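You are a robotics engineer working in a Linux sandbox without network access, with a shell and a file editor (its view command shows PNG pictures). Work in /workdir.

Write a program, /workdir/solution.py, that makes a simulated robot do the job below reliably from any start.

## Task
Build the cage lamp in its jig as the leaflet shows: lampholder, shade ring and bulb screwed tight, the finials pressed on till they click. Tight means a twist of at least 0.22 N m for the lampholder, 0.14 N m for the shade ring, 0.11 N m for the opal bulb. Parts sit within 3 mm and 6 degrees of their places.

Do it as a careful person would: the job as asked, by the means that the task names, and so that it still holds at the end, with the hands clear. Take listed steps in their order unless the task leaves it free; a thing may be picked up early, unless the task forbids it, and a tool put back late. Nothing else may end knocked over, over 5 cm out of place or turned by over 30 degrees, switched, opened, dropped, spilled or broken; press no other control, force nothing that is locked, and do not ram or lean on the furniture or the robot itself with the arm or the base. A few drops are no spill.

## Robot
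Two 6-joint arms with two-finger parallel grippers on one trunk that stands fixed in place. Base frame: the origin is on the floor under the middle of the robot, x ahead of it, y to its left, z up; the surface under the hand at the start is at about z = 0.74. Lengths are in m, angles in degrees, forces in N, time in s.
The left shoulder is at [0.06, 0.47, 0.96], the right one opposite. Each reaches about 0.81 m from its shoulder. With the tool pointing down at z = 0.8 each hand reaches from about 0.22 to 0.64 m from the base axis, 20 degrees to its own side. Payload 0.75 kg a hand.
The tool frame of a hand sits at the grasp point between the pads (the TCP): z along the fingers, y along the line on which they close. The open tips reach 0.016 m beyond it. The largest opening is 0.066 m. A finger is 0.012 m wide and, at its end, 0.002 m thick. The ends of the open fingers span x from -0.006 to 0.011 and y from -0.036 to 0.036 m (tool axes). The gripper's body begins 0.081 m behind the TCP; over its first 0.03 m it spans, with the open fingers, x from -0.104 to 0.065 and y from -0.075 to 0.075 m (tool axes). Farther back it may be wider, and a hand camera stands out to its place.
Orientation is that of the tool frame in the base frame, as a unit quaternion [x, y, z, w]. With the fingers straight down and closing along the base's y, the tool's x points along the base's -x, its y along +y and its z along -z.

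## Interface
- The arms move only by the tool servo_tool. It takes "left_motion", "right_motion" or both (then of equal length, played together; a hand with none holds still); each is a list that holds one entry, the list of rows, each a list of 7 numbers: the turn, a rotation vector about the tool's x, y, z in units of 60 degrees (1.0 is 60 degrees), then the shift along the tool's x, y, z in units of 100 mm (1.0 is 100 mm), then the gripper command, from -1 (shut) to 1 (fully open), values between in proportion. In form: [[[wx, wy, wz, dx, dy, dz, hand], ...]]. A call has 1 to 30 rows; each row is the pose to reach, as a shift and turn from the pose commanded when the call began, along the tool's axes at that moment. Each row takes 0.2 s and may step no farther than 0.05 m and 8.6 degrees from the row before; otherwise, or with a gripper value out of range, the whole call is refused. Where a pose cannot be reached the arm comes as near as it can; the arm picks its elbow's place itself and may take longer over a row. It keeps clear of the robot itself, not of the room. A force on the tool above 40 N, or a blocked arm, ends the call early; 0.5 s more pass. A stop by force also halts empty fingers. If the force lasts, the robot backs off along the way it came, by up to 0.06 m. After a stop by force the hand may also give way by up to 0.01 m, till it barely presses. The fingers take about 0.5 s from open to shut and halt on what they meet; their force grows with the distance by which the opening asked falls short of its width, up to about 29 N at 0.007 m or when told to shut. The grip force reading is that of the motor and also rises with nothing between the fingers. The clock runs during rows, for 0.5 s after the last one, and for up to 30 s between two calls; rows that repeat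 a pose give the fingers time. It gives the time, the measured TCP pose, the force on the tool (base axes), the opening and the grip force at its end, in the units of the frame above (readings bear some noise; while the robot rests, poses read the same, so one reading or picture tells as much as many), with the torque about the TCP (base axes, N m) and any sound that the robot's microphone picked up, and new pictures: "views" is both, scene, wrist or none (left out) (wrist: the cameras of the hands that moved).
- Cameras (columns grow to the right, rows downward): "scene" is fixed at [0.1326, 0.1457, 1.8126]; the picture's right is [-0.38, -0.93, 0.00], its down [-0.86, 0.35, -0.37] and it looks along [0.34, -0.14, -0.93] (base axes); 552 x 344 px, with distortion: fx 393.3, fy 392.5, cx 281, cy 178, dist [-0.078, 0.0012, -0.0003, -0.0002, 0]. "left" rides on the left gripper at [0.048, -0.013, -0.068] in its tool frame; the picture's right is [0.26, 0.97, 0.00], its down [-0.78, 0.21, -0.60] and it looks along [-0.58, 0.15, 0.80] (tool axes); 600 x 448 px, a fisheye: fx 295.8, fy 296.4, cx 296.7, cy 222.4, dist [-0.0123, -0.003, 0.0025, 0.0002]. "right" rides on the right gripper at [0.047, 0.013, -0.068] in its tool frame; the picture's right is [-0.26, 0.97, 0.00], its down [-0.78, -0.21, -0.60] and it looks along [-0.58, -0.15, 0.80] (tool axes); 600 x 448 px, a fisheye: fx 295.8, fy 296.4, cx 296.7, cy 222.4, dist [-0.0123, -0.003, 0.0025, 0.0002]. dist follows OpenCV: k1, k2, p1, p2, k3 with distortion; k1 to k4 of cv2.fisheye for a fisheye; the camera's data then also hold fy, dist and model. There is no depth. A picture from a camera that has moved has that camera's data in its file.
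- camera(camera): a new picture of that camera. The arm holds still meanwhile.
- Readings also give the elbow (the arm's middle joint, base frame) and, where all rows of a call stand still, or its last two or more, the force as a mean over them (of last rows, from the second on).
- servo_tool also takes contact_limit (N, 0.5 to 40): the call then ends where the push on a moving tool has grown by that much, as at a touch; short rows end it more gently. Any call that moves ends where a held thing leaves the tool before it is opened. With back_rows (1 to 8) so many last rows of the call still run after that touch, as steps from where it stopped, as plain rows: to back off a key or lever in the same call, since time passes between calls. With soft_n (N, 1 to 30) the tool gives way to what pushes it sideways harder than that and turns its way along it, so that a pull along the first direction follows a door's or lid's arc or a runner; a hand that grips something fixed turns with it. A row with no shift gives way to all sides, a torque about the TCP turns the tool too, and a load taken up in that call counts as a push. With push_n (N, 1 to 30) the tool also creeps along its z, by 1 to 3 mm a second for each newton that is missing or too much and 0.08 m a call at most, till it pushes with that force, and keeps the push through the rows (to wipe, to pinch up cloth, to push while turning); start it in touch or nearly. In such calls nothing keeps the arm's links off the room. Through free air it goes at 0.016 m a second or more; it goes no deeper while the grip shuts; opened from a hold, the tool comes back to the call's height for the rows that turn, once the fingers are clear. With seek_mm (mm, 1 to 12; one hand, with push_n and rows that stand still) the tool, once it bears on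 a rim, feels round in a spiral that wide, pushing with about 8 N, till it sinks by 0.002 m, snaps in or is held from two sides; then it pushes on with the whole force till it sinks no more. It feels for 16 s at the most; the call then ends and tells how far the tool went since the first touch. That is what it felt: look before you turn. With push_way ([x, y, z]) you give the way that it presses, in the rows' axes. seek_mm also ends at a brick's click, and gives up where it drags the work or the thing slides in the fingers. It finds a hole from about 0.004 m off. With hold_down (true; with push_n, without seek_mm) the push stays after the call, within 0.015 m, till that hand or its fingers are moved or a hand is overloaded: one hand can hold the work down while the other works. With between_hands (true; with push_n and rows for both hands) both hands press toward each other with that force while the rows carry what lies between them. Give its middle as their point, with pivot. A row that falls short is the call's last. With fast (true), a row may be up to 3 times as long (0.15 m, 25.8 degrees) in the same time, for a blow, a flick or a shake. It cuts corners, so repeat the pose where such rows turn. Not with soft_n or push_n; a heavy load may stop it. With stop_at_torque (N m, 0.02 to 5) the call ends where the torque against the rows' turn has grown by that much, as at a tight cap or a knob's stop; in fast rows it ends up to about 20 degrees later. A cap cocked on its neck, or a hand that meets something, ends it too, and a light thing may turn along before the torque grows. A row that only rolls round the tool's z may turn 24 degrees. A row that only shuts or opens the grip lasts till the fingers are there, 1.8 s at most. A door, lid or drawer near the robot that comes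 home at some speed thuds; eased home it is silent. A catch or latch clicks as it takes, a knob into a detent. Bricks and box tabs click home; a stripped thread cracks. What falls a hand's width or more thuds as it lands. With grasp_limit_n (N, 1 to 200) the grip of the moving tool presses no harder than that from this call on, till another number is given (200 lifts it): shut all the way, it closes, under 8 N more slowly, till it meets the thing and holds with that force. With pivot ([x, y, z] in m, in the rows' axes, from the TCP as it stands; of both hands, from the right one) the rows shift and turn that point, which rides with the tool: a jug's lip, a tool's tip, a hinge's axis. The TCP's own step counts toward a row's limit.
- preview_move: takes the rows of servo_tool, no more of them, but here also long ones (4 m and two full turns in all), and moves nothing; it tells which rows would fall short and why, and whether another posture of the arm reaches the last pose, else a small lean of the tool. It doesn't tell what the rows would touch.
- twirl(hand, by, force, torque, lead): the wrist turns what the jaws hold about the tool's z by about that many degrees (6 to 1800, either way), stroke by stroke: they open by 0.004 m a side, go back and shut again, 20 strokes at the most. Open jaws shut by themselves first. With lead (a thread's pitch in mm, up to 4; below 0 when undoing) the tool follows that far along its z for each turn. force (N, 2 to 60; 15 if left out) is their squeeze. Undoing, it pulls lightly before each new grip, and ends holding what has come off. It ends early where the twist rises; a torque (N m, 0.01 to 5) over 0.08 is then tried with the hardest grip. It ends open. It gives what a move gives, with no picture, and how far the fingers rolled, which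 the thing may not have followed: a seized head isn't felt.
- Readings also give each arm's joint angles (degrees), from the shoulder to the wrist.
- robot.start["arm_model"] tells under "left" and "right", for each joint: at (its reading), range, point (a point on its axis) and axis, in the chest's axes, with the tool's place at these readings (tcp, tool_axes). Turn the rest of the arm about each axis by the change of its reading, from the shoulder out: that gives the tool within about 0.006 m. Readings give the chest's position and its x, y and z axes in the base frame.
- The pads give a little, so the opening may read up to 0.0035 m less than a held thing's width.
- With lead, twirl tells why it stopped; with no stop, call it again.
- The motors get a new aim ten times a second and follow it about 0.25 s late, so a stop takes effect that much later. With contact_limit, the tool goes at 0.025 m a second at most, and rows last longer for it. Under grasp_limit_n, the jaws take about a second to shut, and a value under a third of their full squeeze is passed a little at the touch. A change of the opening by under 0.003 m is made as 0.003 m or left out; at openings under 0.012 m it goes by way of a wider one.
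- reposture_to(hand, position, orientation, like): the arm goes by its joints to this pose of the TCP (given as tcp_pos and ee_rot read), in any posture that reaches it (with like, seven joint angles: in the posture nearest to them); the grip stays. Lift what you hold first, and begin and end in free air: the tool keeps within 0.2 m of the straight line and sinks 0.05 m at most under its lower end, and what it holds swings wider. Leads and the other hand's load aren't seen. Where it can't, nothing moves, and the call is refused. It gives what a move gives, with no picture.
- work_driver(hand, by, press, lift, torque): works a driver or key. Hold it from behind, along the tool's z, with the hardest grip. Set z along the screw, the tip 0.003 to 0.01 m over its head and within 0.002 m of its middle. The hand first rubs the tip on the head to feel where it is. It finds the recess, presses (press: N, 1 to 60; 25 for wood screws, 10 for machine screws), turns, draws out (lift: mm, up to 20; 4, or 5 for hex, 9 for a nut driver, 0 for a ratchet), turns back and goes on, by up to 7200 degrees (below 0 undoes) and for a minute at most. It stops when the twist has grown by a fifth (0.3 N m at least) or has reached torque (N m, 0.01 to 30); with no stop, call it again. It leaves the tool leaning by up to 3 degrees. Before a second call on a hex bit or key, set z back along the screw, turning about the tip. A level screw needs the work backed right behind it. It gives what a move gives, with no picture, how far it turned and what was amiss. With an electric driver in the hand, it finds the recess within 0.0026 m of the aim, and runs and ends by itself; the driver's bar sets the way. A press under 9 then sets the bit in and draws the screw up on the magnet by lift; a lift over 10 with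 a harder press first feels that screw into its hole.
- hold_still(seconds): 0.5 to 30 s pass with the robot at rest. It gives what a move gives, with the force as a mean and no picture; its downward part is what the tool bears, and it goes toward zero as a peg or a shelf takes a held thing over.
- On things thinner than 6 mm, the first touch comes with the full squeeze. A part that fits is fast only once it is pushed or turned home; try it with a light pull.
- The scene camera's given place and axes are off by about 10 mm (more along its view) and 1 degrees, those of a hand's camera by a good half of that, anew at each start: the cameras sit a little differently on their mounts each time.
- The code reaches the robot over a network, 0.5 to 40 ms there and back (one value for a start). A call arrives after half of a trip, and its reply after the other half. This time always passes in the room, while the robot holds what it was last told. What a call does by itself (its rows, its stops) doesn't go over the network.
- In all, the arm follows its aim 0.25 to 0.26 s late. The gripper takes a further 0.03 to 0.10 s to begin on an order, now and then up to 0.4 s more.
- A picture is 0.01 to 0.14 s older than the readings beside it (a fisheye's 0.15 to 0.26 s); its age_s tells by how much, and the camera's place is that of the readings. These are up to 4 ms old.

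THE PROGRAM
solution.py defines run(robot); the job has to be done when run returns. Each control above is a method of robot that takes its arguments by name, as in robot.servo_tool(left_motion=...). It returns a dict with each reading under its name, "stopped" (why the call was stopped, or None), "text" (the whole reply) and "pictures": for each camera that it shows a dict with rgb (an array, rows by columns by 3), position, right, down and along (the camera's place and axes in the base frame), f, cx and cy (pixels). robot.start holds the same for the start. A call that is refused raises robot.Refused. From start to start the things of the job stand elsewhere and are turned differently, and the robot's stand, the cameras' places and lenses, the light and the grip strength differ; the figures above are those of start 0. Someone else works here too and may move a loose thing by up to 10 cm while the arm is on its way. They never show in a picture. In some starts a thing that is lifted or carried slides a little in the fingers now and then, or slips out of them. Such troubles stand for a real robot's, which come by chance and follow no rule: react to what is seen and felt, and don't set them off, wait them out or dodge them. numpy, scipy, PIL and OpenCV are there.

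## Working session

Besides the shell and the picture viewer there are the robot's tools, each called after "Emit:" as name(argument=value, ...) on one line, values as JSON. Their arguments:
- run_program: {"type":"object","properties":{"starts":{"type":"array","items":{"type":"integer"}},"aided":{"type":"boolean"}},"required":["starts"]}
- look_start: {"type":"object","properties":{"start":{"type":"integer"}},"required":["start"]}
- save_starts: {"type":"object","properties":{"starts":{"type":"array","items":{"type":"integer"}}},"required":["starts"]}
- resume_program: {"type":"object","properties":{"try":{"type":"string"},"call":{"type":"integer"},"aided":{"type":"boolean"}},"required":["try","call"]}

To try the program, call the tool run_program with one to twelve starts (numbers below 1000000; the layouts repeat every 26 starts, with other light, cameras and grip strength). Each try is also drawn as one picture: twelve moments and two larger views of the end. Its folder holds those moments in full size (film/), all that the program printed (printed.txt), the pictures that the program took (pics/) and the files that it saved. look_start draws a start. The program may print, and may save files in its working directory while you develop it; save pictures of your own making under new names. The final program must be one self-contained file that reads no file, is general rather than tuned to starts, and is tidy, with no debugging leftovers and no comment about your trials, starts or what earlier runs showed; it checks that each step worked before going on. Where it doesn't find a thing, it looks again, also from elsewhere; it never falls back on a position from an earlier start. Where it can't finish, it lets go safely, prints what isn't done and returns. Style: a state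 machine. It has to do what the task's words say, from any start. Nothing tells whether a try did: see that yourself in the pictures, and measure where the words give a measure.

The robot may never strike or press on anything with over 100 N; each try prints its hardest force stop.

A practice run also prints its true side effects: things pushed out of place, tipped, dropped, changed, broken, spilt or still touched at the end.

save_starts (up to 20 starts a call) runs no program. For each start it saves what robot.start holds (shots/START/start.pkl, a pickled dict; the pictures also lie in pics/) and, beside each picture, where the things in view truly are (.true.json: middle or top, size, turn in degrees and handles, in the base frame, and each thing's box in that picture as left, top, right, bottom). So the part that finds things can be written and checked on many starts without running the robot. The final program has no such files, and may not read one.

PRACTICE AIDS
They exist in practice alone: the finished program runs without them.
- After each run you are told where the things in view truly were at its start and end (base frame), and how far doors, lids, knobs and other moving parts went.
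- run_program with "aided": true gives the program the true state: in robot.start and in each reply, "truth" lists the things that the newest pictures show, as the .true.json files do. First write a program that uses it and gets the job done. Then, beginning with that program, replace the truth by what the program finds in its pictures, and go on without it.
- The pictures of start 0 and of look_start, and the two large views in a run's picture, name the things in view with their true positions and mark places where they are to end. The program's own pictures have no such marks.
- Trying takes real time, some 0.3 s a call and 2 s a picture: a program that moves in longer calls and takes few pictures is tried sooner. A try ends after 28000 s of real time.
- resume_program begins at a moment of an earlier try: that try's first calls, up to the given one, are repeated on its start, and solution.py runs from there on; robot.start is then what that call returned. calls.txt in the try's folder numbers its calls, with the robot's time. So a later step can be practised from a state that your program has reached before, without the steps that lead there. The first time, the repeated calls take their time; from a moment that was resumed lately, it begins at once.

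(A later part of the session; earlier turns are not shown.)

```bash
cd /workdir; cat src/e_arm.py src/f_plan.py src/g_parts.py
```

```text
# -------------------------------------------------------------------- arms

LOWEST, HIGHEST = rad([-150, -95, 30, -165, 12, -168]), rad([150, 66, 165, 165, 115, 168])
LEVERS = np.array([0.6, 0.6, 0.45, 0.15, 0.25, 0.12])
OPEN = 0.066


def jacobian(side, q):
    """How the TCP's shift and turn follow from the joints."""
    place, axes = chain(side, q + 1e-6 * np.vstack([np.zeros(6), np.eye(6)]))[2:]
    return np.hstack([place[1:] - place[0], rotvec(axes[1:] @ axes[0].T)]).T / 1e-6


def miss(target, t):
    """The twist that takes the pose t to the target."""
    return np.r_[target[:3, 3] - t[:3, 3], rotvec(target[:3, :3] @ t[:3, :3].T)]


class Arm:
    """Moves one arm. Each joint sticks until its aim leads it by the edge of a friction band,
    so aims are set ahead by that edge while it moves and in the band's middle at rest."""

    STIFFNESS = np.array([43.0, 220.0, 227.0, 60.0, 37.0, 10.0])

    def __init__(self, cell, side):
        self.cell, self.side = cell, side
        self.linkage = Linkage(side)
        self.middle = rad([0, -1.05, -0.42, 0, 0, 0])
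        self.band = rad([0.16, 0.72, 0.38, 0.22, 0.25, 0.2])
        self.opening, self.load, self.grip, self.held = OPEN, None, None, None
        self.q = self.aim = self.width = self.force = self.torque = None

    @property
    def tool(self):
        return self.linkage.tool(self.q)

    @property
    def other(self):
        return next(arm for arm in self.cell.arms if arm is not self)

    def spheres(self, q=None, opening=None, loaded=True):
        """The arm, its hand and its load as spheres, in one posture or many."""
        q, link = self.q if q is None else q, self.linkage
        hand = hand_balls(max(self.opening, self.width) if opening is None else opening)
        if self.load and loaded:
            hand = np.vstack([hand, placed(self.grip, self.load.shape.coarse)])
        elbow, wrist, tcp, axes = chain(self.side, q + link.errors[:6])
        shares = np.linspace(0, 1, 8)[:, None]
        centres = np.concatenate([shoulder(self.side) + shares[3:] * (elbow - shoulder(self.side))[..., None, :],
                                  elbow[..., None, :] + shares * (wrist - elbow)[..., None, :],
                                  tcp[..., None, :] + hand[:, :3] @ np.swapaxes(axes, -1, -2)], -2)
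        radii = np.r_[np.full(13, 0.045), hand[:, 3]]
        return np.concatenate([apply(link.foot(), centres), np.broadcast_to(radii[:, None], centres.shape[:-1] + (1,))], -1)

    def read(self, reply):
        self.q = backward(self.side, told_pose(reply, self.side))
        self.width = reply[self.side + "_width"]
        self.force, self.torque = (np.array(reply[self.side + key]) for key in ("_ft_force", "_torque"))
        if self.load:
            self.load.place = self.tool @ self.grip

    def take_aim(self):
        """Puts the commanded pose, which no reading tells, at a known place."""
        self.aim = np.clip(self.q, LOWEST, HIGHEST) + self.middle
        t = forward(self.side, self.aim)
        self.cell.call("reposture_to", hand=self.side, position=t[:3, 3].tolist(),
                       orientation=Rotation.from_matrix(t[:3, :3]).as_quat().tolist(),
                       like=np.insert(np.degrees(self.aim), 2, 0).tolist())

    def play(self, aims, **options):
        """Runs through joint aims, one a row."""
        steps = []
        for before, aim in zip([self.aim] + list(aims), aims):
            far, wide = apart(forward(self.side, before), forward(self.side, aim))
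            count = int(max(far / 0.047, wide / rad(8.2))) + 1
            steps += list(np.linspace(before, aim, count + 1)[1:])
        for part in np.array_split(np.array(steps), -(-len(steps) // 30)):
            origin = inverse(forward(self.side, self.aim))
            moves = [origin @ forward(self.side, aim) for aim in part]
            rows = [np.r_[rotvec(t[:3, :3]) / rad(60), t[:3, 3] / 0.1, 2 * self.opening / OPEN - 1].tolist() for t in moves]
            reply = self.cell.call("servo_tool", **{self.side + "_motion": [rows]}, **options)
            self.aim = part[-1]
            if reply["stopped"]:
                self.take_aim()
                raise Stopped(f"the {self.side} arm was stopped: {reply['stopped']}")

    def lead(self, steps):
        return self.middle + self.band * np.clip(steps / rad(0.01), -1, 1)

    def follow(self, path, pace=0.035, **options):
        """Follows a path of joint angles from where the arm is, at up to pace metres a row."""
        path = np.vstack([self.q, path])
        length = np.r_[0, np.cumsum(norm(np.diff(path, axis=0) * [0.55, 0.55, 0.4, 0.25, 0.3, 0.25], axis=1))]
        count = int(1.2 * length[-1] / pace) + 1
        shares = np.linspace(0, 1, count + 1)
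        shares -= 0.5 * np.sin(2 * np.pi * shares) / (2 * np.pi)
        points = np.array([np.interp(shares * length[-1], length, column) for column in path.T]).T
        aims = list(points[1:] + self.lead(np.diff(points, axis=0)))
        self.play(aims + aims[-1:] * 2 + [path[-1] + self.middle], **options)

    def joints(self, tools):
        path = self.linkage.joints(np.array(tools))
        if not np.isfinite(path).all():
            raise Setback(f"the {self.side} arm cannot reach a pose")
        return path

    def slide(self, target, pace=0.015):
        """Moves the tool in a straight line."""
        far, wide = apart(self.tool, target)
        shares = np.linspace(0, 1, int(far / 0.01 + wide / 0.1) + 2)[1:]
        self.follow(self.joints([between(self.tool, target, share) for share in shares]), pace)

    def learn(self, goal):
        """Shifts the bands' middles by a part of what a move through free air fell short."""
        self.middle = self.middle + np.clip(goal - self.q, -self.band, self.band) * [0.05, 0.3, 0.2, 0.05, 0.1, 0.05]

    def settle(self, target, point, across=0.0007, along=0.002, pace=0.015):
        """Moves the tool to a pose through free air, until a point that rides with it is in place."""
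        for _ in range(3):
            self.slide(target, pace)
            self.learn(self.joints(target))
            off = apply(self.tool @ inverse(target), point) - point
            if norm(off[:2]) < across and abs(off[2]) < along:
                break

    def move_fingers(self, opening, **options):
        self.opening = opening
        self.play([self.aim], **options)

    def take(self, thing, grip):
        self.load, self.grip, self.held = thing, grip, self.width
        thing.place = self.tool @ grip

    def slack(self):
        """The ways that the load may have slid or swung between the pads."""
        (x, y, z), pinch = self.tool[:3, :3].T, self.tool[:3, 3]
        swings = [rad(angle) * np.r_[np.cross(axis, self.load.middle - pinch), axis] for axis, angle in ((x, 1.2), (y, 3.5), (z, 1.5))]
        return np.column_stack(swings + [np.r_[shift, 0, 0, 0] for shift in (0.002 * x, 0.001 * y, 0.002 * z)])

    def let_go(self, width):
        """Opens the fingers from a thing of that width and draws them back."""
        self.load = None
        self.move_fingers(Grips.opening(width))
        self.slide(backed(self.tool, STAND_OFF), 0.02)

    def bear(self, tools, force, **options):
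        """Leads the tool through poses, one a row, while it bears down with a force."""
        path = self.joints(tools)
        push = -force * jacobian(self.side, self.q)[2] / self.STIFFNESS
        self.play(list(path + self.lead(np.diff(np.vstack([self.q, path]), axis=0)) + push), **options)

    def rock(self, tool, point, way, stroke, tilt, force):
        """Tips the load about a point so that its edge toward way dips, draws it along way from
        stroke[0] to stroke[1] until that edge meets a wall, and rights it there."""
        def at(slide, share, height=0.0):
            return shifted(turned(tool, share * tilt * np.cross(UP, way), point), slide * way + height * UP)

        self.slide(at(stroke[0], 1, 0.003), 0.01)
        self.bear([at(stroke[0], 1, 0.001), at(stroke[0], 1)] + [at(slide, 1) for slide in np.linspace(*stroke, 7)]
                  + [at(stroke[1], share) for share in (0.7, 0.4, 0.1, -0.2, -0.2)]
                  + [at(stroke[1] * share, 0, -0.001) for share in (0.6, 0.3, 0)], force)
# ---------------------------------------------------------------- planning

STAND_OFF = 0.05


def strain(q):
    """How awkward postures are; infinite where they are out of range."""
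    cost = (np.clip((rad(60) - q[..., 2]) / rad(30), 0, None) ** 2 + np.clip((rad(35) - q[..., 4]) / rad(20), 0, None) ** 2
            + (q[..., 3] / rad(110)) ** 2 + (q[..., 5] / rad(150)) ** 4)
    return np.where(((q > LOWEST) & (q < HIGHEST)).all(-1), cost, np.inf)


class Obstacles:
    """A floor and a set of spheres, to keep other spheres away from."""

    SIGHT = 0.035

    def __init__(self, spheres, floor=TABLE):
        self.floor = floor
        sizes = BEAD * 1.5 ** np.ceil(np.log(np.maximum(spheres[:, 3] / BEAD, 1)) / np.log(1.5) - 0.2)
        self.groups = [(cKDTree(spheres[sizes == size, :3], leafsize=32, balanced_tree=False),
                        spheres[sizes == size, 3].max()) for size in np.unique(sizes)]

    def gaps(self, spheres, headroom=1.0):
        """The room around each sphere; of its height over the floor only one part in headroom counts."""
        centres, radii = spheres[..., :3], spheres[..., 3]
        gaps = np.minimum((centres[..., 2] - self.floor - radii) / headroom, self.SIGHT)
        for tree, size in self.groups:
            reach = radii + size + self.SIGHT
            near = ((centres > tree.mins - reach[..., None]) & (centres < tree.maxes + reach[..., None])).all(-1)
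            for batch in (near & (radii < 0.01), near & (radii >= 0.01)):
                if batch.any():
                    found = tree.query(centres[batch], eps=0.05, distance_upper_bound=reach[batch].max())[0]
                    gaps[batch] = np.minimum(gaps[batch], found - size - radii[batch])
        return gaps

    def crowding(self, spheres):
        """A cost for each set of a hand's spheres: infinite if any of them has too little room."""
        radii = spheres[..., 3]
        room = self.gaps(spheres) - 0.0005 - 0.3 * np.minimum(radii, 0.025)
        cost = 2 * (np.clip(1 - room / np.minimum(0.02, 2 * radii), 0, 1) ** 2 * np.where(radii > 0.005, 1, 0.4)).max(-1)
        return np.where(room.min(-1) > 0, cost, np.inf)


def travel(a, b):
    return norm((a - b) * LEVERS, axis=-1)


def shortest(lengths):
    """The shortest way from node 0 to node 1."""
    total, after = lengths[:, 1].copy(), np.ones(len(lengths), int)
    total[1] = 0
    for _ in range(5):
        ways = lengths + total
        better = ways.min(1) < total
        total, after = np.where(better, ways.min(1), total), np.where(better, ways.argmin(1), after)
    path = [0]
    while path[-1] != 1:
        path.append(after[path[-1]])
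    return path


def route(arm, goal, obstacles, margin=0.022):
    """A short path of postures to the goal that keeps a margin, less so next to its ends."""
    def gaps(postures):
        return obstacles.gaps(arm.spheres(postures), headroom=3)

    def clear(a, b):
        path = np.linspace(a, b, int(travel(a, b) / 0.012) + 3)[1:-1]
        for part in (path[2::5], np.delete(path, np.s_[2::5], 0)):
            need = np.minimum((spare + 4 * margin * travel(part[:, None], ends)[..., None]).min(1), margin)
            if (gaps(part) < need).any():
                return False
        return True

    ends = np.array([arm.q, goal])
    spare = gaps(ends) - 0.002
    if clear(*ends):
        return ends[1:]
    chance = np.random.default_rng(1)
    tools = [arm.linkage.tool(q) for q in ends]
    for count in (30, 200):
        stops = [raised(backed(t, back), height) for t in tools
                 for height, back in ((0.04, 0), (0.09, 0), (0.16, 0), (0.24, 0), (0, 0.06), (0.06, 0.06), (0.12, 0.12))]
        stops += [shifted(t, by) for t in tools for by in chance.normal([0, 0, 0.06], 0.05, (count // 3, 3))]
        for share in chance.uniform(-0.1, 1.1, count):
            t = shifted(between(*tools, share), chance.normal([-0.04, 0, 0.1], 0.09))
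            stops.append(turned(t, chance.normal(0, 0.3, 3), t[:3, 3]))
        nodes = arm.linkage.joints(np.array(stops))
        mixes = nodes[chance.integers(len(nodes), size=(2, count))]
        nodes = np.vstack([nodes, np.hstack([mixes[0, :, :3], ends[chance.integers(2, size=count), 3:]]), mixes.mean(0)])
        nodes = nodes[np.isfinite(strain(nodes))]
        nodes = np.vstack([ends, nodes[gaps(nodes).min(-1) > margin]])
        lengths, passed = travel(nodes[:, None], nodes) + 0.03, set()
        for _ in range(2 * count + 40):
            path = shortest(lengths)
            for i, j in zip(path, path[1:]):
                if (i, j) not in passed and not clear(nodes[i], nodes[j]):
                    lengths[i, j] = lengths[j, i] = 1e3
                    lengths[[i, j]] += 0.02
                    break
                passed.add((i, j))
            else:
                return nodes[path[1:]]
    return None


def viewpoints(arm, points, obstacles, screens, far=0.15, dip=rad(28), beside=None):
    """Postures from which the arm's camera sees the points past the screens, best first and each
    with its cost. With beside, an eye, they look from another side than that one."""
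    chance, count, centre = np.random.default_rng(2), 2500, points.mean(0)
    lens = arm.linkage.lens()
    yaws, dips = chance.uniform(-np.pi, np.pi, count), chance.uniform(rad(8), rad(85), count)
    eyes = centre - far * chance.uniform(1, 1.9, (count, 1)) * polar(np.cos(dips), yaws, -np.sin(dips))
    axes = tool_axes(yaws + chance.normal(0, 0.25, count), np.pi / 2 - dips - chance.uniform(0.1, 0.85, count))
    tools = np.concatenate([arm.tool[None], pose(eyes - axes @ lens[:3, 3], axes)])
    postures = np.vstack([arm.q, arm.linkage.joints(tools[1:])])
    cameras = tools @ lens
    sight = centre - cameras[:, :3, 3]
    costs = (0.4 * strain(postures) + 1.2 * np.abs(np.log(norm(sight, axis=1) / far)) + 0.8 * travel(postures, arm.q)
             + 1.5 * (np.arcsin(-unit(sight)[:, 2]) - dip) ** 2 + 2 * (1 - (unit(sight) * cameras[:, :3, 2]).sum(1)))
    if beside is not None:
        costs += 1.2 * (unit(sight[:, :2]) @ unit((centre - beside)[:2])) ** 2
    costs[0] -= 0.3
    order = np.argsort(np.nan_to_num(costs, nan=np.inf))[:min(250, np.isfinite(costs).sum())]
    order = order[obstacles.gaps(arm.spheres(postures[order], OPEN), headroom=1.5).min(-1) > 0.02][:30]
    for k in order:
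        rays = unit(apply(inverse(cameras[k]), points))
        lost = hidden(cameras[k, :3, 3], points, np.vstack([screens, placed(tools[k], fingers(OPEN))]), 0.008)
        costs[k] += 4 * (lost | (rays[:, 2] < 0.55) | (np.abs(rays[:, 1]) > 0.65)).mean()
    return [(costs[k], postures[k]) for k in sorted(order, key=costs.__getitem__)]


class Grips:
    """The ways to hold a kind of thing, as tool poses in its frame: a row for each style,
    and in it a copy for each turn that leaves the thing looking the same."""

    PAD = 0.003

    def __init__(self, shape, turns, pinches):
        own = cKDTree(shape.beads)
        styles = []
        for point, axis, width, depth, cost in pinches:
            across = unit(np.array(axis, float))
            down = unit(across * across[2] - UP)
            hand = hand_balls(self.opening(width / 1000))
            for angle in rad(np.arange(-180, 180, 12)):
                along = turn(across * angle) @ down
                axes = np.c_[np.cross(across, along), across, along]
                t = pose(np.array(point) / 1000 - axes @ [self.PAD, 0, depth / 1000], axes)
                way_in = np.vstack([placed(backed(t, back), hand) for back in np.linspace(0, STAND_OFF, 6)])
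                if (own.query(way_in[:, :3])[0] > BEAD + 1.15 * way_in[:, 3]).all():
                    styles.append((t, width / 1000, cost))
        poses, self.widths, self.costs = (np.array(column) for column in zip(*styles))
        self.turns = pose(axes=rot(2, 2 * np.pi * np.arange(turns) / turns))
        self.poses = self.turns @ poses[:, None]

    @staticmethod
    def opening(width):
        return OPEN if width > 0.045 else width + 0.018

    def costs_at(self, arm, place, lift, obstacles, wanted=True):
        """What it costs the arm to take the thing from a place or to leave it there, with each grip
        of the wanted styles, if the thing has to rise by lift to come free."""
        tools = place @ self.poses
        stages = [tools, backed(tools, STAND_OFF), raised(tools, lift), backed(tools, STAND_OFF / 2)]
        postures = arm.linkage.joints(np.array(stages))
        costs = np.where(np.reshape(wanted, (-1, 1)), strain(postures).max(0), np.inf)
        costs[(np.ptp(postures, axis=0) > 1.5).any(-1)] = np.inf
        for width in np.unique(self.widths):
            crowding = np.zeros(costs.shape)
            for stage in postures:
                chosen = np.isfinite(costs + crowding) & (self.widths == width)[:, None]
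                spheres = arm.spheres(stage[chosen], self.opening(width), loaded=False)
                crowding[chosen] = np.maximum(crowding[chosen], obstacles.crowding(spheres))
            costs += crowding
        return costs
# ------------------------------------------------------------------- parts

def round_pinches(width, *levels, yaws=(0,)):
    """Pinches across a round thing; a level is a height, a depth in the fingers and a cost."""
    return [((0, 0, height), polar(1, rad(yaw)), width, depth, cost) for height, depth, cost in levels for yaw in yaws]


def rib_pinches():
    pinches = []
    for piece, share, cost in ((2, 0.3, 0.3), (2, 0.7, 0.2), (3, 0.5, 0.5), (1, 0.55, 0.6)):
        start, end = RIB_PATH[piece:piece + 2]
        for axis, width in ((np.array([0, 1, 0]), 4), (np.cross(end - start, (0, 1, 0)), 5)):
            pinches += [(start + share * (end - start), sign * axis, width, 5, cost) for sign in (1, -1)]
    return pinches


# For each kind of part: how many turns about its axis leave it looking the same, and where it is pinched.
HOLDS = {
    "cord grip": (6, round_pinches(14, (52, 3, 0), (68, 3, 0.6), yaws=(30,))),
    "collar": (24, round_pinches(54, (9, 10, 0), (11, 11, 0.3))),
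    "hub": (6, round_pinches(29, (34, 10, 0), (36, 11, 0.5), yaws=(0, 15, 30, 45))),
    "lampholder": (24, round_pinches(38, (38, 4, 0), (28, 6, 0.2))),
    "sleeve": (24, round_pinches(44, (32, 4, 0))),
    "shade ring": (24, round_pinches(54, (7, 12, 0), (9, 12, 0.5))),
    "bulb": (24, round_pinches(51, (75, 2, 0)) + round_pinches(26, (13, 8, 1))),
    "rib": (1, rib_pinches()),
    "hoop": (6, [(polar(76.3, rad(at), 2.5), polar(sign, rad(at)), 9, 8, abs(at - 30) / 40)
                 for at in (20, 30, 40) for sign in (1, -1)]),
    "finial": (24, round_pinches(15, (7, 12, 0), (9, 12.5, 0.5))),
}
RIB_HOMES = [pose((0.0198, 0.165 + 0.05 * k, 0.026), rot(1, rad(2.85))) for k in range(6)]
GRIP_HOME, BULB_HOME = pose((0.105, -0.195, 0.004)), pose((0.105, -0.381, 0.004))
RAISED = [box(-60, 60, -60, 60, 0, 33), box(70, 140, -420, -160, 0, 26), box(-10, 50, 135, 445, 0, 26),
          box(-165, 35, -395, -305, 0, 14)]
NOTHING = np.zeros((0, 4))


def resting(name, shift):
    """The freedom of a thing that lies loose."""
    if name in ("hoop", "rib", "cord grip", "bulb"):
        return freedom(shift, 2, 5, 0.001)
    return freedom(shift, spin=7)


def symmetry(name):
    return HOLDS[name][0] if name in HOLDS else 1


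@cache
def shape_of(name):
    return SHAPES[name]()


@cache
def grips_of(name):
    return Grips(shape_of(name), *HOLDS[name])


class Thing:
    def __init__(self, name, place=None):
        self.name, self.place = name, place
        self.round = symmetry(name) > 6
        self.sure = 0.5
        self.seat = None

    @property
    def shape(self):
        return shape_of(self.name)

    @property
    def grips(self):
        return grips_of(self.name)

    @property
    def middle(self):
        return apply(self.place, self.shape.middle)

    def spheres(self, place=None):
        beads = apply(self.place if place is None else place, self.shape.beads)
        return np.c_[beads, np.full(len(beads), self.shape.bead)]
```

```bash
cd /workdir; cat src/h_find.py src/i_carry.py
```

```text
# ----------------------------------------------------------------- finding

BLACK = ((-1.05, 0.0, -0.07), (0.35, 0.1, 0.12))
BROWN = ((-0.82, 0.24, 0.12), (0.3, 0.08, 0.1))
BRASS = ((-0.55, 0.22, 0.45), (0.5, 0.15, 0.15))
WHITE = ((0.25, -0.09, -0.16), (0.14, 0.1, 0.1))

# For each kind of thing: its colour with its spread, and the turns about x that it can rest in.
LOOKS = {
    "leaflet": (WHITE, (0,)), "cord grip": (BRASS, (0, 86)), "collar": (BLACK, (0,)), "hub": (BROWN, (0,)),
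    "lampholder": (WHITE, (0, 90)), "sleeve": (BRASS, (0, 90)), "shade ring": (BLACK, (0,)),
    "bulb": (WHITE, (80,)), "rib": (BLACK, (90, -90)), "hoop": (BLACK, (0,)), "finial": (BRASS, (0, 90)),
}


class Chart:
    """Maps of the table from above that show where several views see a colour at a height."""

    CELL = 0.003

    def __init__(self, views, low=(0.12, -0.74), high=(0.84, 0.6)):
        self.views, self.maps = views, {}
        self.flat = np.stack(np.meshgrid(*(np.arange(a, b, self.CELL) for a, b in zip(low, high)), indexing="ij"), -1)

    def map(self, colour, height):
        key = colour, round(height / 0.005)
        if key not in self.maps:
            points = np.dstack([self.flat, np.full(self.flat.shape[:2], TABLE + 0.005 * key[1])])
            total, count = np.zeros((2,) + points.shape[:2], np.float32)
            for view in self.views:
                near = norm(points - view.eye, axis=-1) < 0.6
                pixels = view.project(points[near])
                shown = view.shows(pixels)
                off = (sample(view.tint, pixels) - colour[0]) / colour[1]
                total[near] += shown * np.exp(-0.5 * (off ** 2).sum(1))
                count[near] += shown
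            self.maps[key] = total / (count + 0.3)
        return self.maps[key]

    def spots(self, colour, beads, level, yaws, most, taken):
        """The places and yaws at which beads cover the colour best, each with its score."""
        height = min(beads[:, 2].max() * 0.7, 0.03)
        half = int(norm(beads[:, :2], axis=1).max() / self.CELL) + 6

        def footprint(points):
            cells = np.zeros((2 * half + 1,) * 2, np.float32)
            cells[tuple(np.rint(points[:, :2].T / self.CELL).astype(int) + half)] = 1
            return cv2.morphologyEx(cells, cv2.MORPH_CLOSE, np.ones((5, 5)))

        scores = []
        for yaw in yaws:
            points = beads @ rot(2, yaw).T
            inner = footprint(points[points[:, 2] < 0.06])
            outer = cv2.dilate(inner, np.ones((9, 9))) * (1 - cv2.dilate(footprint(points), np.ones((3, 3))))
            kernel = inner / inner.sum() - 1.3 * outer / outer.sum()
            scores.append(cv2.filter2D(self.map(colour, level + height), -1, kernel, borderType=cv2.BORDER_CONSTANT))
        best, which = np.max(scores, 0), np.argmax(scores, 0)
        peaks = np.argwhere((best == cv2.dilate(best, np.ones((9, 9)))) & (best > 0.05))
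        found = [(best[i, j], pose(np.r_[self.flat[i, j], TABLE + level], rot(2, yaws[which[i, j]]))) for i, j in peaks]
        found = [spot for spot in found if not len(taken) or norm(taken[:, :2] - spot[1][:2, 3], axis=1).min() > 0.008]
        return sorted(found, key=lambda spot: -spot[0])[:most]

    def guesses(self, name, levels, most, taken):
        """Likely poses of a kind of thing that rests at one of the levels, clear of the taken spheres.
        They come in groups that differ by turns too slight to show on the chart."""
        shape, (colour, tilts) = shape_of(name), LOOKS[name]
        found = []
        for tilt in tilts:
            rest = pose(axes=rot(0, rad(tilt)))
            if tilt:
                points = apply(rest, shape.points)
                rest = shifted(rest, -np.r_[apply(rest, shape.middle)[:2], points[:, 2].min()])
            yaws = rad(np.arange(0, 360, 15) if tilt else np.arange(-21, 22, 3) if name == "leaflet" else [0])
            turns = rad([0, 180] if tilt else [0, 15, 30, 45] if symmetry(name) == 6 else [0])
            spots = [spot for level in levels for spot in self.spots(colour, apply(rest, shape.beads), level, yaws, most, taken)]
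            found += [place @ pose(axes=rot(2, turns)) @ rest for _, place in sorted(spots, key=lambda spot: -spot[0])[:most]]
        return found

    def jig_guesses(self):
        """Likely poses of the jig, from the row of rib feet beside it."""
        feet = np.vstack([np.r_[home[:2, 3], 0.04] + ring(0.003, 0, 8) for home in RIB_HOMES])
        return [place for _, place in self.spots(BLACK, feet, 0, rad(np.arange(-9, 10, 1.5)), 5, NOTHING)]


def best_views(views, point, most=5):
    seeing = [view for view in views if view.shows(view.project(point[None]))[0]]
    return sorted(seeing, key=lambda view: norm(view.eye - point))[:most]


def try_guess(name, guess, ways, views, spheres):
    """How well a thing near a guessed pose agrees with the views, and the pose that agrees best."""
    thing = Thing(name, guess)
    views = best_views(views, thing.middle)
    if not views:
        return 0.0, guess
    fit = Fit([Guess([thing], ways)], views, lambda _: spheres)
    return fit.support[thing], fit.places[thing]
# ------------------------------------------------------------------ carries

HOVER, LIFT = 0.012, 0.035


def level(millimetres, yaw=0.0, radius=0.0):
    return pose(polar(radius / 1000, yaw, millimetres / 1000), rot(2, yaw))


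# The leaflet's steps: the part, the thing that takes it, its poses on that thing (far ones first), and the heights
# over such a pose at which it has to get past a rim.
ASSEMBLY = {
    "cord grip": ("jig", [level(12)], (21,)),
    "collar": ("cord grip", [level(30)], (68, 55)),
    "hub": ("cord grip", [level(46)], (52, 39)),
    "lampholder": ("cord grip", [level(86)], (12,)),
    "sleeve": ("lampholder", [level(-14)], (70,)),
    "shade ring": ("lampholder", [level(36)], (20,)),
    "bulb": ("lampholder", [level(30)], (26,)),
    "rib": ("hub", [level(26, rad(yaw), 40) for yaw in (30, -30, 90, -90, 150, -150)], (20,)),
    "hoop": ("hub", [level(195, rad(30))], (15.2,)),
    "finial": ("rib", [level(175.6, 0, 28)], (10.4,)),
}
PEGS = ("cord grip", "bulb", "rib")

# The twist given to each thread lies well over what counts as tight, and under that of the thread below it.
Thread = namedtuple("Thread", "twist turns travel")
THREADS = {"lampholder": Thread(0.55, 4, 0.006), "shade ring": Thread(0.28, 3.25, 0.0065), "bulb": Thread(0.23, 3, 0.011)}


class Seat:
    """A place for a part: on a base, or with none on the table or in the air."""

    def __init__(self, offset, base=None, rims=(0,)):
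        self.offset, self.base, self.rims = offset, base, np.array(rims) / 1000
        self.entry = self.rims[0]

    @property
    def place(self):
        return self.base.place @ self.offset if self.base else self.offset


def seats_for(name, fitted):
    """The seats for a kind of part on the things fitted so far that are still empty."""
    base_name, offsets, rims = ASSEMBLY[name]
    return [Seat(offset, base, rims) for base in fitted if base.name == base_name for offset in offsets
            if not any(t.seat and t.seat.base is base and np.array_equal(t.seat.offset, offset) for t in fitted)]


def finished_lamp(jig):
    things = [jig]
    for name in ASSEMBLY:
        things += [Thing(name, seat.place) for seat in seats_for(name, things)]
    return things[1:]


class Carry:
    """An arm takes a thing with a copy of one style of grip and leaves it at a seat with another copy."""

    def __init__(self, cost, arm, thing, style, take, seat, leave):
        grips = thing.grips
        self.cost, self.arm, self.thing, self.seat = cost, arm, thing, seat
        self.hold, self.width = grips.poses[style, take], grips.widths[style]
        self.turn = grips.turns[leave] @ inverse(grips.turns[take])

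    @property
    def goal(self):
        return self.seat.place @ self.turn


def strokes(costs):
    """For each copy of a grip, how many clockwise steps to further copies stay possible."""
    possible = [np.isfinite(np.roll(costs, k, 1)) for k in range(costs.shape[1] // 2 + 1)]
    return np.cumprod(possible, 0)[1:].sum(0)


class Carrier:
    """Finds the carries that bring one of some like things to one of some seats."""

    EASY, DETOUR = 3.0, 2.5

    def __init__(self, cell, things):
        self.cell, self.things, self.grips = cell, things, things[0].grips
        self.takes = {(arm, thing): self.take_costs(arm, thing, thing.place) for thing in things for arm in cell.arms}

    def take_costs(self, arm, thing, place):
        obstacles = Obstacles(self.cell.spheres([thing]))
        return self.grips.costs_at(arm, place, self.cell.lift_for(thing), obstacles) + self.grips.costs[:, None]

    def leave_costs(self, arm, seat, without=()):
        obstacles = Obstacles(self.cell.spheres(without))
        costs = self.grips.costs_at(arm, seat.place, seat.entry + HOVER, obstacles)
        if seat.base and self.things[0].name in THREADS:
            steps = strokes(costs)
            costs = np.where(steps >= 2, costs + np.clip(2 - steps / 4, 0, 2), np.inf)
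        return costs + 0.8 * (1 + (seat.place @ self.grips.poses)[..., 2, 2])

    @staticmethod
    def join(arm, thing, takes, seat, leaves):
        totals = takes.min(1) + leaves.min(1)
        style = totals.argmin()
        return Carry(totals[style], arm, thing, style, takes[style].argmin(), seat, leaves[style].argmin())

    def direct(self, leaves):
        return min((self.join(arm, thing, takes, seat, costs) for (arm, thing), takes in self.takes.items()
                    for (other, seat), costs in leaves.items() if other is arm), key=lambda carry: carry.cost)

    def aside(self, most=4):
        """Carries to free spots on the table."""
        for spot in self.cell.free_spots(self.things[0].shape.radius)[:most]:
            seat = Seat(spot)
            carry = self.direct({(arm, seat): self.leave_costs(arm, seat) for arm in self.cell.arms})
            if np.isfinite(carry.cost):
                yield carry

    def by_table(self, leaves):
        for first in self.aside():
            takes = {arm: self.take_costs(arm, first.thing, first.goal) for arm in self.cell.arms}
            then = min(self.join(arm, first.thing, takes[arm], seat, costs).cost for (arm, seat), costs in leaves.items())
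            if np.isfinite(then):
                return first.cost + then, [first]
        return np.inf, []

    def by_hand(self, leaves):
        """Two carries that meet in the air, where one hand takes the thing from the other."""
        grips, chance = self.grips, np.random.default_rng(3)
        axes = Rotation.random(1500, random_state=3).as_matrix()
        places = pose(chance.normal([0.3, 0, 1.03], [0.06, 0.12, 0.05], (1500, 3)) - axes @ self.things[0].shape.middle, axes)
        obstacles = Obstacles(self.cell.spheres(self.things))

        def cheapest(table, arm):
            rows = [(costs[style].min(), key, style, costs[style].argmin()) for (own, key), costs in table.items()
                    if own is arm for style in np.flatnonzero(np.isfinite(costs).any(1))]
            return sorted(rows, key=lambda row: row[0])[:60]

        def hands(style, copy):
            hold, opening = grips.poses[style, copy], grips.opening(grips.widths[style])
            return np.vstack([placed(backed(hold, back), hand_balls(opening)) for back in (0, STAND_OFF / 2, STAND_OFF)])

        pairs = sorted(((a[0] + b[0], giver, a[1:], b[1:], copy) for giver in self.cell.arms
                        for a in cheapest(self.takes, giver) for b in cheapest(leaves, giver.other)
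                        for copy in range(0, len(grips.turns), 3)), key=lambda pair: pair[0])
        best, tried = (np.inf, []), 0
        for cost, giver, (thing, style, take), (seat, next_style, leave), copy in pairs[:3000]:
            if cost > best[0] or tried > 25:
                break
            one, two = hands(style, take), hands(next_style, copy)
            if (norm(one[:, None, :3] - two[:, :3], axis=-1) - one[:, 3:] - two[:, 3]).min() < 0.008:
                continue
            tried += 1
            postures = [arm.linkage.joints(np.array([places @ hold, backed(places @ hold, STAND_OFF)])) for arm, hold in
                        ((giver, grips.poses[style, take]), (giver.other, grips.poses[next_style, copy]))]
            costs = cost + sum(strain(q).max(0) for q in postures) + 0.3 * (1 - axes[:, 2, 2])
            for k in np.argsort(costs)[:8]:
                if costs[k] >= best[0]:
                    break
                one, two = (arm.spheres(q[:, k], OPEN).reshape(-1, 4) for arm, q in zip((giver, giver.other), postures))
                links = two[two[:, 3] > 0.04]
                if (obstacles.gaps(np.vstack([one, two, thing.spheres(places[k])]), headroom=3).min() > 0.03
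                        and (norm(one[:, None, :3] - links[:, :3], axis=-1) - one[:, 3:] - links[:, 3]).min() > 0.02):
                    best = costs[k], [Carry(cost, giver, thing, style, take, Seat(places[k]), take),
                                      Carry(cost, giver.other, thing, next_style, copy, seat, leave)]
        return best

    def plan(self, seat):
        leaves = {(arm, seat): self.leave_costs(arm, seat, self.things * (len(self.things) == 1)) for arm in self.cell.arms}
        carry = self.direct(leaves)
        if carry.cost < self.EASY:
            return [carry]
        cost, carries = (self.by_hand if self.things[0].name in ("rib", "bulb", "cord grip") else self.by_table)(leaves)
        if cost + self.DETOUR < carry.cost:
            return carries
        if np.isinf(carry.cost):
            raise Setback(f"no way was found to carry the {self.things[0].name}")
        return [carry]


class Turner:
    """Turns a part on its thread, stroke by stroke, with the grip that allows the longest strokes."""

    STEP = rad(15)

    def __init__(self, cell, thing, seat):
        self.thing, self.seat, self.thread = thing, seat, THREADS[thing.name]
        grips, obstacles, options = thing.grips, Obstacles(cell.spheres([thing])), []
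        for arm in cell.arms:
            costs = grips.costs_at(arm, seat.place, 0, obstacles)
            steps = strokes(np.where(costs < 3.5, costs, np.inf))
            merits = np.minimum(steps, 10) - 0.3 * costs - 3 * grips.costs[:, None] - 8 * (1 + grips.poses[..., 2, 2])
            merits[steps < 2] = -np.inf
            best = np.unravel_index(merits.argmax(), merits.shape)
            options.append((merits[best] + (arm.load is thing), arm, grips.poses[best], grips.widths[best[0]], steps[best]))
        _, self.arm, self.hold, self.width, self.steps = max(options, key=lambda option: option[0])
        self.turns, self.idle, self.twist = 0.0, [0.15], 0.0

    @property
    def place(self):
        return self.seat.place @ pose(max(1 - self.turns / self.thread.turns, 0) * self.thread.travel * UP)

    def tool(self, step):
        return self.place @ pose(axes=rot(2, -step * self.STEP)) @ self.hold

    def sweep(self, first, last):
        return [self.tool(step) for step in np.linspace(first, last, int(2 * abs(last - first)) + 2)[1:]]

    def stroke(self):
        """One clockwise stroke: fast while the part runs free, then in small steps while its twist is
        measured against the reading of free strokes. Ends open, and tells whether the part is tight."""
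        arm, step = self.arm, 0.0
        arm.move_fingers(0, grasp_limit_n=200)
        if abs(arm.width - self.width) > 0.006:
            raise Setback(f"the fingers missed the {self.thing.name}")
        if self.twist <= 0.1:
            try:
                arm.bear(self.sweep(0, self.steps), 3, stop_at_torque=0.08)
                step = self.steps
                self.idle.append(arm.torque[2])
            except Stopped:
                off = arm.tool[:3, :3] @ self.tool(0)[:3, :3].T
                step = np.clip(wrap(-heading(off[:, 0]) - 1.5) + 1.5, 0, None) / self.STEP
                self.twist = 0.1
        while step < self.steps and 0.1 <= self.twist < self.thread.twist:
            step += 0.35
            arm.bear([self.tool(step)], 3)
            self.twist = max(arm.torque[2] - max(np.median(self.idle), 0.1), 0.1)
        self.turns += step * self.STEP / (2 * np.pi)
        arm.move_fingers(Grips.opening(self.width))
        if self.twist < self.thread.twist:
            arm.bear(self.sweep(step, 0), 0)
        return self.twist >= self.thread.twist
```

```bash
cd /workdir; cat src/j_cell.py src/k_job.py
```

```text
# -------------------------------------------------------------------- cell

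# Poses of a hand over the table: x, distance to its own side, z, and inward yaw and lean.
SURVEY = [(0.44, 0.42, 1.06, -5, -8), (0.42, 0.52, 1.04, 80, 10), (0.46, 0.24, 1.07, 20, 0),
          (0.38, 0.10, 1.04, -70, -12), (0.29, 0.14, 1.04, 5, -5), (0.42, 0.06, 1.03, 45, 25)]
PARK = (0.27, 0.42, 1.07, 20, 0)


def posture(side, x, y, z, yaw, lean):
    s = SIDES[side]
    return backward(side, pose([x, -s * y, z], tool_axes(s * rad(yaw), rad(lean))))


class Cell:
    """The robot and what it knows of the things on the table."""

    def __init__(self, robot):
        self.robot, self.things, self.heard = robot, [], ""
        self.floor = 0.96
        self.arms = [Arm(self, side) for side in SIDES]
        for arm in self.arms:
            arm.read(robot.start)
            arm.linkage.mount = inverse(told_pose(robot.start, arm.side)) @ told_camera(robot.start["pictures"][arm.side])

    def call(self, name, **arguments):
        reply = getattr(self.robot, name)(**arguments)
        for arm in self.arms:
            arm.read(reply)
        self.heard += " ".join(line for line in reply["text"].splitlines() if not line.startswith(("left", "right", "chest", "time")))
        return reply

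    def look(self, arm):
        return View(arm, self.robot.camera(camera=arm.side)["pictures"][arm.side])

    def named(self, name):
        return [thing for thing in self.things if thing.name == name]

    @property
    def jig(self):
        return self.named("jig")[0]

    @property
    def fitted(self):
        return [self.jig] + [thing for thing in self.things if thing.seat]

    def spheres(self, without=()):
        return np.vstack([PEDESTALS] + [thing.spheres() for thing in self.things if thing not in without])

    def lift_for(self, thing):
        """How far a thing has to rise to come free."""
        return LIFT

    def free_spots(self, radius):
        """Clear places on the table that both hands reach, best first."""
        spots = apply(self.jig.place, np.stack(np.meshgrid(np.arange(-0.19, 0.12, 0.02), np.arange(-0.3, 0.4, 0.02), 0), -1).reshape(-1, 3))
        room = cKDTree(self.spheres()[:, :2]).query(spots[:, :2])[0] - radius
        reach = np.max([norm(spots[:, :2] - shoulder(side)[:2], axis=1) for side in SIDES], 0)
        costs = np.maximum(reach, 0.58) - np.minimum(room, 0.07) - 0.7 * np.minimum(norm(spots - self.jig.place[:3, 3], axis=1), 0.2)
        return [pose(spots[k]) for k in np.argsort(costs) if room[k] > 0.03]

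    def path_to(self, arm, goal, margin=0.022):
        without = [own.load for own in self.arms]
        return route(arm, goal, Obstacles(np.vstack([self.spheres(without), arm.other.spheres()]), self.floor), margin)

    def go(self, arm, goal, then=()):
        """Takes an arm to a posture. The other arm makes room for that and for the postures to follow."""
        other, idle = arm.other, posture(arm.other.side, *PARK)
        movable = not other.load and travel(other.q, idle) > 0.03
        crowded = Obstacles(other.spheres(), 0).gaps(arm.spheres(np.array([goal, *then]))).min() < 0.02
        path = None if crowded and movable else self.path_to(arm, goal)
        if path is None and movable:
            self.go_alone(other, idle)
        self.go_alone(arm, goal, path)

    def go_alone(self, arm, goal, path=None):
        for margin in (0.022, 0.008, 0.002):
            path = self.path_to(arm, goal, margin) if path is None else path
        if path is None:
            raise Setback(f"no path was found for the {arm.side} arm")
        arm.follow(path, 0.035 if arm.load else 0.045)
        arm.learn(goal)

    def watch(self, arm, points, spared=NOTHING, **wishes):
        """Views of the points by an empty hand that keeps clear of the spared spheres: one, or none."""
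        screens = np.vstack([self.spheres(), arm.other.spheres(loaded=False)])
        for _, goal in viewpoints(arm, points, Obstacles(np.vstack([screens, spared])), screens, **wishes)[:3]:
            if travel(goal, arm.q) < 0.001:
                if arm.opening < OPEN:
                    arm.move_fingers(OPEN)
                return [self.look(arm)]
            path = self.path_to(arm, goal)
            if path is not None:
                arm.opening = OPEN
                self.go_alone(arm, goal, path)
                return [self.look(arm)]
        return []

    def measure(self, guesses, views):
        return Fit(guesses, views, lambda thing: self.spheres([thing]), 0.001)

    def chart(self, views):
        corners = apply(self.jig.place, oblong(-0.235, 0.33, -0.64, 0.64, 0))[:, :2]
        return Chart(views, corners.min(0), corners.max(0))

    def candidates(self, name, chart, levels, most, ways):
        """Poses for a kind of thing that is not placed yet, each with its support, best first."""
        spheres = self.spheres()
        taken = self.spheres(self.named("racks") if max(levels) else ())
        found = [max((try_guess(name, guess, ways, chart.views, spheres) for guess in group), key=lambda fit: fit[0])
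                 for group in chart.guesses(name, levels, most, taken)]
        return sorted(found, key=lambda fit: -fit[0] * (0.85 + 0.15 * fit[1][2, 2]))

    def adopt(self, name, found, count=1):
        """Adds things at the best of the found poses that are sure enough and apart."""
        for support, place in found:
            thing = Thing(name, place)
            if (support > thing.sure and len(self.named(name)) < count
                    and all(norm(thing.middle - like.middle) > 0.014 for like in self.named(name))):
                self.things.append(thing)

    def look_round(self, point):
        """Views of the table about a point, from above and from several sides."""
        points = np.r_[point[:2], TABLE + 0.02] + np.vstack([ring(0.04, 0, 6), ring(0.1, 0, 12)])
        spared = balls(-120, 120, -120, 120, 0, 100, 50) + np.r_[point[:2], TABLE, 0]
        views = []
        for arm in sorted(self.arms, key=lambda arm: norm(shoulder(arm.side) - point))[:1] * 3:
            views += self.watch(arm, points, spared, far=0.24, dip=rad(55), beside=views[-1].eye if views else None)
        return views

    def find_again(self, name, views):
        count = len(self.named(name)) + 1
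        self.adopt(name, self.candidates(name, self.chart(views), [0, 0.024], 4, resting(name, 0.004)), count)

    def scan(self):
        """Views of the whole table from both hands, which are calibrated on them."""
        left, right = self.arms
        views = []
        for arm, stops in ((right, SURVEY[::-1]), (left, SURVEY)):
            for stop in stops:
                self.go(arm, posture(arm.side, *stop))
                views.append(self.look(arm))
        return views

    def take_stock(self, views):
        """Finds the jig, the racks, the leaflet and the parts."""
        calibrate(views, 0.002, 20)
        calibrate(views, 0.0015, 6)
        self.things = []
        self.adopt("jig", sorted((try_guess("jig", guess, freedom(0.004, spin=1.5), views, NOTHING)
                                  for guess in Chart(views, (0.25, -0.4), (0.7, 0.7)).jig_guesses()), key=lambda fit: -fit[0]))
        if not self.things:
            raise Setback("the jig was not found")
        jig, racks = self.jig, Thing("racks", self.jig.place)
        calibrate(views, 0.00125, 3, [apply(jig.place, corners.reshape(-1, 3) / 1000) for corners in RAISED])
        racks.place = self.measure([(racks, freedom(0.002, spin=0.7))], views).places[0]
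        jig.place = try_guess("jig", racks.place, freedom(0.001), views, NOTHING)[1]
        self.things.append(racks)
        chart, home = self.chart(views), racks.place
        self.adopt("leaflet", self.candidates("leaflet", chart, [0], 2, freedom(0.012, 1, 2)))
        self.adopt("rib", [try_guess("rib", home @ t, freedom(0.002, 1, 2, 0.001), views, self.spheres()) for t in RIB_HOMES], 6)
        self.adopt("cord grip", [try_guess("cord grip", home @ GRIP_HOME, freedom(0.002, 1, 5), views, self.spheres())])
        self.adopt("bulb", [try_guess("bulb", home @ BULB_HOME, freedom(0.002, 2, lift=0.002), views, self.spheres())])
        for name, height in (("hub", 0), ("hoop", 0.012), ("collar", 0), ("shade ring", 0.024), ("sleeve", 0), ("bulb", 0),
                             ("lampholder", 0.024), ("finial", 0)):
            count = 6 if name == "finial" else 1
            if not self.named(name):
                self.adopt(name, self.candidates(name, chart, [height], count + 1 + count // 3, resting(name, 0.004)), count)
        self.floor = TABLE
# ------------------------------------------------------------ state machine

class Job:
    """Each state is a method that does one piece of the work and returns the next state."""

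    PATIENCE = 5

    def __init__(self, robot, cell=None):
        self.cell = cell or Cell(robot)
        self.carries, self.tidied, self.setbacks = [], [], Counter()
        self.turner = None

    def run(self, state):
        while state:
            state = self.step(state)

    def step(self, state):
        try:
            return state()
        except (Setback, self.cell.robot.Refused) as setback:
            print(f"{state.__name__}: {setback}")
            self.setbacks[len(self.cell.fitted)] += 1
            return self.recover if self.failures < self.PATIENCE else None

    @property
    def failures(self):
        """How often the present step has gone wrong."""
        return self.setbacks[len(self.cell.fitted)]

    @property
    def carry(self):
        return self.carries[0]

    def survey(self):
        cell = self.cell
        for arm in cell.arms:
            arm.take_aim()
        cell.take_stock(cell.scan())
        return self.tidy

    def tidy(self):
        """Moves parts away from the jig that the growing lamp would put out of reach."""
        cell, order = self.cell, list(ASSEMBLY)
        lamp = finished_lamp(cell.jig)
        for thing in cell.things:
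            if thing.name in order[3:] and thing not in self.tidied and norm((thing.middle - cell.jig.middle)[:2]) < 0.19:
                self.tidied.append(thing)
                earlier = order[:order.index(thing.name)]
                gone = [thing] + [other for other in cell.things if other.name in earlier]
                obstacles = Obstacles(np.vstack([cell.spheres(gone)] + [part.spheres() for part in lamp if part.name in earlier]))
                if min(thing.grips.costs_at(arm, thing.place, LIFT, obstacles).min() for arm in cell.arms) > 1.8:
                    self.carries = list(islice(Carrier(cell, [thing]).aside(), 1))
                    if self.carries:
                        return self.fetch
        return self.choose

    def choose(self):
        """Picks the leaflet's next step and plans its carries."""
        cell = self.cell
        for name in ASSEMBLY:
            seats = seats_for(name, cell.fitted)
            if seats:
                loose = [thing for thing in cell.named(name) if not thing.seat]
                if not loose:
                    raise Setback(f"no {name} is in sight")
                self.carries = Carrier(cell, loose).plan(seats[0])
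                return self.fetch
        return self.finish

    def fetch(self):
        """Brings the hand in front of the thing and looks whether it is still there."""
        cell, arm, thing = self.cell, self.carry.arm, self.carry.thing
        tool = thing.place @ self.carry.hold
        arm.opening = Grips.opening(self.carry.width)
        cell.go(arm, arm.joints(backed(tool, STAND_OFF)), arm.joints([tool, raised(tool, cell.lift_for(thing))]))
        if arm.other.load is thing:
            fit = cell.measure([(thing, arm.other.slack())], [cell.look(own) for own in cell.arms])
        else:
            fit = cell.measure([(thing, resting(thing.name, 0.002))], [cell.look(arm)])
        if fit.support[0] < 0.4:
            raise Setback(f"the {thing.name} is not where it was")
        thing.place = fit.places[0]
        return self.grasp

    def recover(self):
        """Frees the hands from whatever they met, and goes on with what they still hold."""
        if not self.carries:
            return None
        carry, arm, thing = self.carry, self.carry.arm, self.carry.thing
        for own in self.cell.arms:
            if own.load and own.width < max(0.4 * own.held, 0.0005):
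                own.load = None
        if arm.load:
            if carry.seat.base and norm((thing.place - carry.goal)[:2, 3]) < 0.015:
                arm.slide(raised(arm.tool, max(carry.seat.entry + HOVER - self.height, 0.001)), 0.01)
            return self.bring
        if norm(arm.tool[:3, 3] - thing.middle) < thing.shape.radius + 0.02:
            arm.let_go(carry.width)
        return self.fetch if arm.other.load else self.search

    def search(self):
        """Looks for a thing around the place where it was last."""
        cell, thing = self.cell, self.carry.thing
        cell.things.remove(thing)
        cell.find_again(thing.name, cell.look_round(thing.middle))
        return self.choose

    def grasp(self):
        cell, carry, arm, thing = self.cell, self.carry, self.carry.arm, self.carry.thing
        place, giver = thing.place, arm.other if arm.other.load is thing else None
        if giver:
            giver.grip = inverse(giver.tool) @ place
        arm.settle(place @ carry.hold, thing.middle, 0.0015, 0.002)
        arm.move_fingers(0, grasp_limit_n=200)
        if not -0.005 < arm.width - carry.width < 0.003 or arm.width < 0.0006:
            raise Setback(f"the fingers missed the {thing.name}")
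        off = inverse(place @ carry.hold) @ arm.tool
        arm.take(thing, inverse(carry.hold @ pose(off[:3, 3] * [1, 0, 1], rot(1, rotvec(off[:3, :3])[1]))))
        if giver:
            giver.let_go(giver.held)
        else:
            arm.slide(raised(arm.tool, cell.lift_for(thing)))
        return self.bring

    def bring(self):
        """Carries the thing to a point over its seat, or to where the other hand takes it."""
        cell, carry, arm = self.cell, self.carry, self.carry.arm
        if len(self.carries) > 1:
            cell.go(arm, arm.joints(carry.goal @ inverse(arm.grip)))
            self.carries.pop(0)
            return self.fetch
        cell.go(arm, arm.joints(self.tool_at(carry.seat.entry + HOVER)), arm.joints([self.tool_at(0), backed(self.tool_at(0), STAND_OFF)]))
        return self.align if carry.seat.base else self.set_down

    def tool_at(self, height):
        """The pose of the tool at which its load is a height over its seat."""
        return self.carry.goal @ pose(height * UP) @ inverse(self.carry.arm.grip)

    def set_down(self):
        arm, thing = self.carry.arm, self.carry.thing
        arm.slide(self.tool_at(-0.003), 0.008)
        arm.let_go(self.carry.width)
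        thing.place = self.carry.goal
        return self.tidy

    def align(self):
        """Measures the held part against the lamp, from its own hand and from the other one."""
        cell, carry, arm, thing = self.cell, self.carry, self.carry.arm, self.carry.thing
        base, mouth = carry.seat.base, apply(carry.goal, carry.seat.entry * UP)
        views = [cell.look(arm)]
        points = np.vstack([apply(part.place, part.shape.points) for part in (thing, base)])
        points = points[np.argsort(norm(points - mouth, axis=1))[np.int32(np.linspace(0, 1, 70, endpoint=False) ** 2 * len(points))]]
        spared = arm.spheres(arm.joints([self.tool_at(0), backed(self.tool_at(0), STAND_OFF)]), OPEN).reshape(-1, 4)
        views += cell.watch(arm.other, points, spared, beside=views[0].eye)
        loose = freedom(0.0007, 0.7, 1, 0.0003) if base.seat else freedom()
        marks = [(mark, freedom()) for mark in cell.fitted if mark is not base and mark.name in ("jig", "hub")]
        fit = cell.measure([(thing, arm.slack() * (1 + min(self.failures, 2) / 2)), (base, loose)] + marks, views)
        if min(fit.support[0], 1) < thing.sure:
            raise Setback(f"the {thing.name} is not seen in the hand")
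        base.place = fit.places[1]
        arm.take(thing, inverse(arm.tool) @ fit.places[0])
        return self.insert

    def insert(self):
        """Lowers the part past each rim on its way; where it catches, it is rubbed about till it sinks."""
        carry, arm, thing = self.carry, self.carry.arm, self.carry.thing
        for rim in carry.seat.rims:
            self.pass_rim(rim)
        arm.slide(self.tool_at(THREADS[thing.name].travel - 0.005 if thing.name in THREADS else -0.006), 0.008)
        return self.screw if thing.name in THREADS else self.release

    def pass_rim(self, rim):
        carry, arm, thing = self.carry, self.carry.arm, self.carry.thing
        mouth = apply(carry.goal, rim * UP)
        if self.height > rim + 0.006:
            arm.slide(self.tool_at(rim + 0.003), 0.01)
            arm.learn(arm.joints(self.tool_at(rim + 0.003)))
        arm.slide(self.tool_at(rim - 0.006), 0.004)
        outward, tilt = heading(mouth - shoulder(arm.side)), rad(4)
        if thing.name == "rib":
            outward, tilt = heading(carry.goal[:3, 0]) + rad(45), rad(7)
        play = 0.02 * (mouth[2] - TABLE - 0.033)
        for swing, twist in (((0, 0), (180, 0), (90, 0)), ((270, 0), (40, 3), (220, -3)))[self.failures % 2]:
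            if self.height < rim - 0.003:
                return
            tool = turned(self.tool_at(rim), (not thing.round) * rad(twist) * UP, mouth)
            stroke = np.array([-0.0025, 0.003 + play]) * (1 if thing.name in PEGS else -1)
            arm.rock(tool, mouth, polar(1, outward + rad(swing)), stroke, tilt, 3.5)
        if self.height > rim - 0.003:
            raise Setback(f"the {thing.name} did not go in")

    def screw(self):
        """Starts the thread with the grip at hand, then takes the best grip for turning."""
        cell, carry, arm, thing = self.cell, self.carry, self.carry.arm, self.carry.thing
        self.turner = turner = Turner(cell, thing, carry.seat)
        arm.let_go(carry.width)
        thing.place = turner.place
        turner.arm.opening = Grips.opening(turner.width)
        cell.go(turner.arm, turner.arm.joints(backed(turner.tool(0), STAND_OFF)), turner.arm.joints(turner.sweep(0, turner.steps)))
        turner.arm.slide(turner.tool(0))
        return self.tighten

    def tighten(self):
        carry, turner, thing = self.carry, self.turner, self.carry.thing
        if not turner.stroke():
            if turner.turns > turner.thread.turns + 3:
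                raise Setback(f"the {thing.name} does not get tight")
            return self.tighten
        turner.arm.let_go(turner.width)
        thing.seat, thing.place = carry.seat, carry.goal
        return self.verify

    def release(self):
        carry, arm, thing = self.carry, self.carry.arm, self.carry.thing
        arm.let_go(carry.width)
        thing.seat, thing.place = carry.seat, carry.goal
        return self.verify

    def verify(self):
        cell, carry, arm, thing = self.cell, self.carry, self.carry.arm, self.carry.thing
        fit = cell.measure([(thing, freedom(0.001, 1.5, 3, 0.003)), (cell.jig, freedom())], [cell.look(own) for own in cell.arms])
        thing.place = fit.places[0]
        return self.choose

    @property
    def height(self):
        """How far the carried thing is over its seat."""
        return (inverse(self.carry.goal) @ self.carry.thing.place)[2, 3]

    def finish(self):
        for arm in self.cell.arms:
            self.cell.go(arm, posture(arm.side, *PARK))


def run(robot):
    job = Job(robot)
    job.run(job.survey)
```

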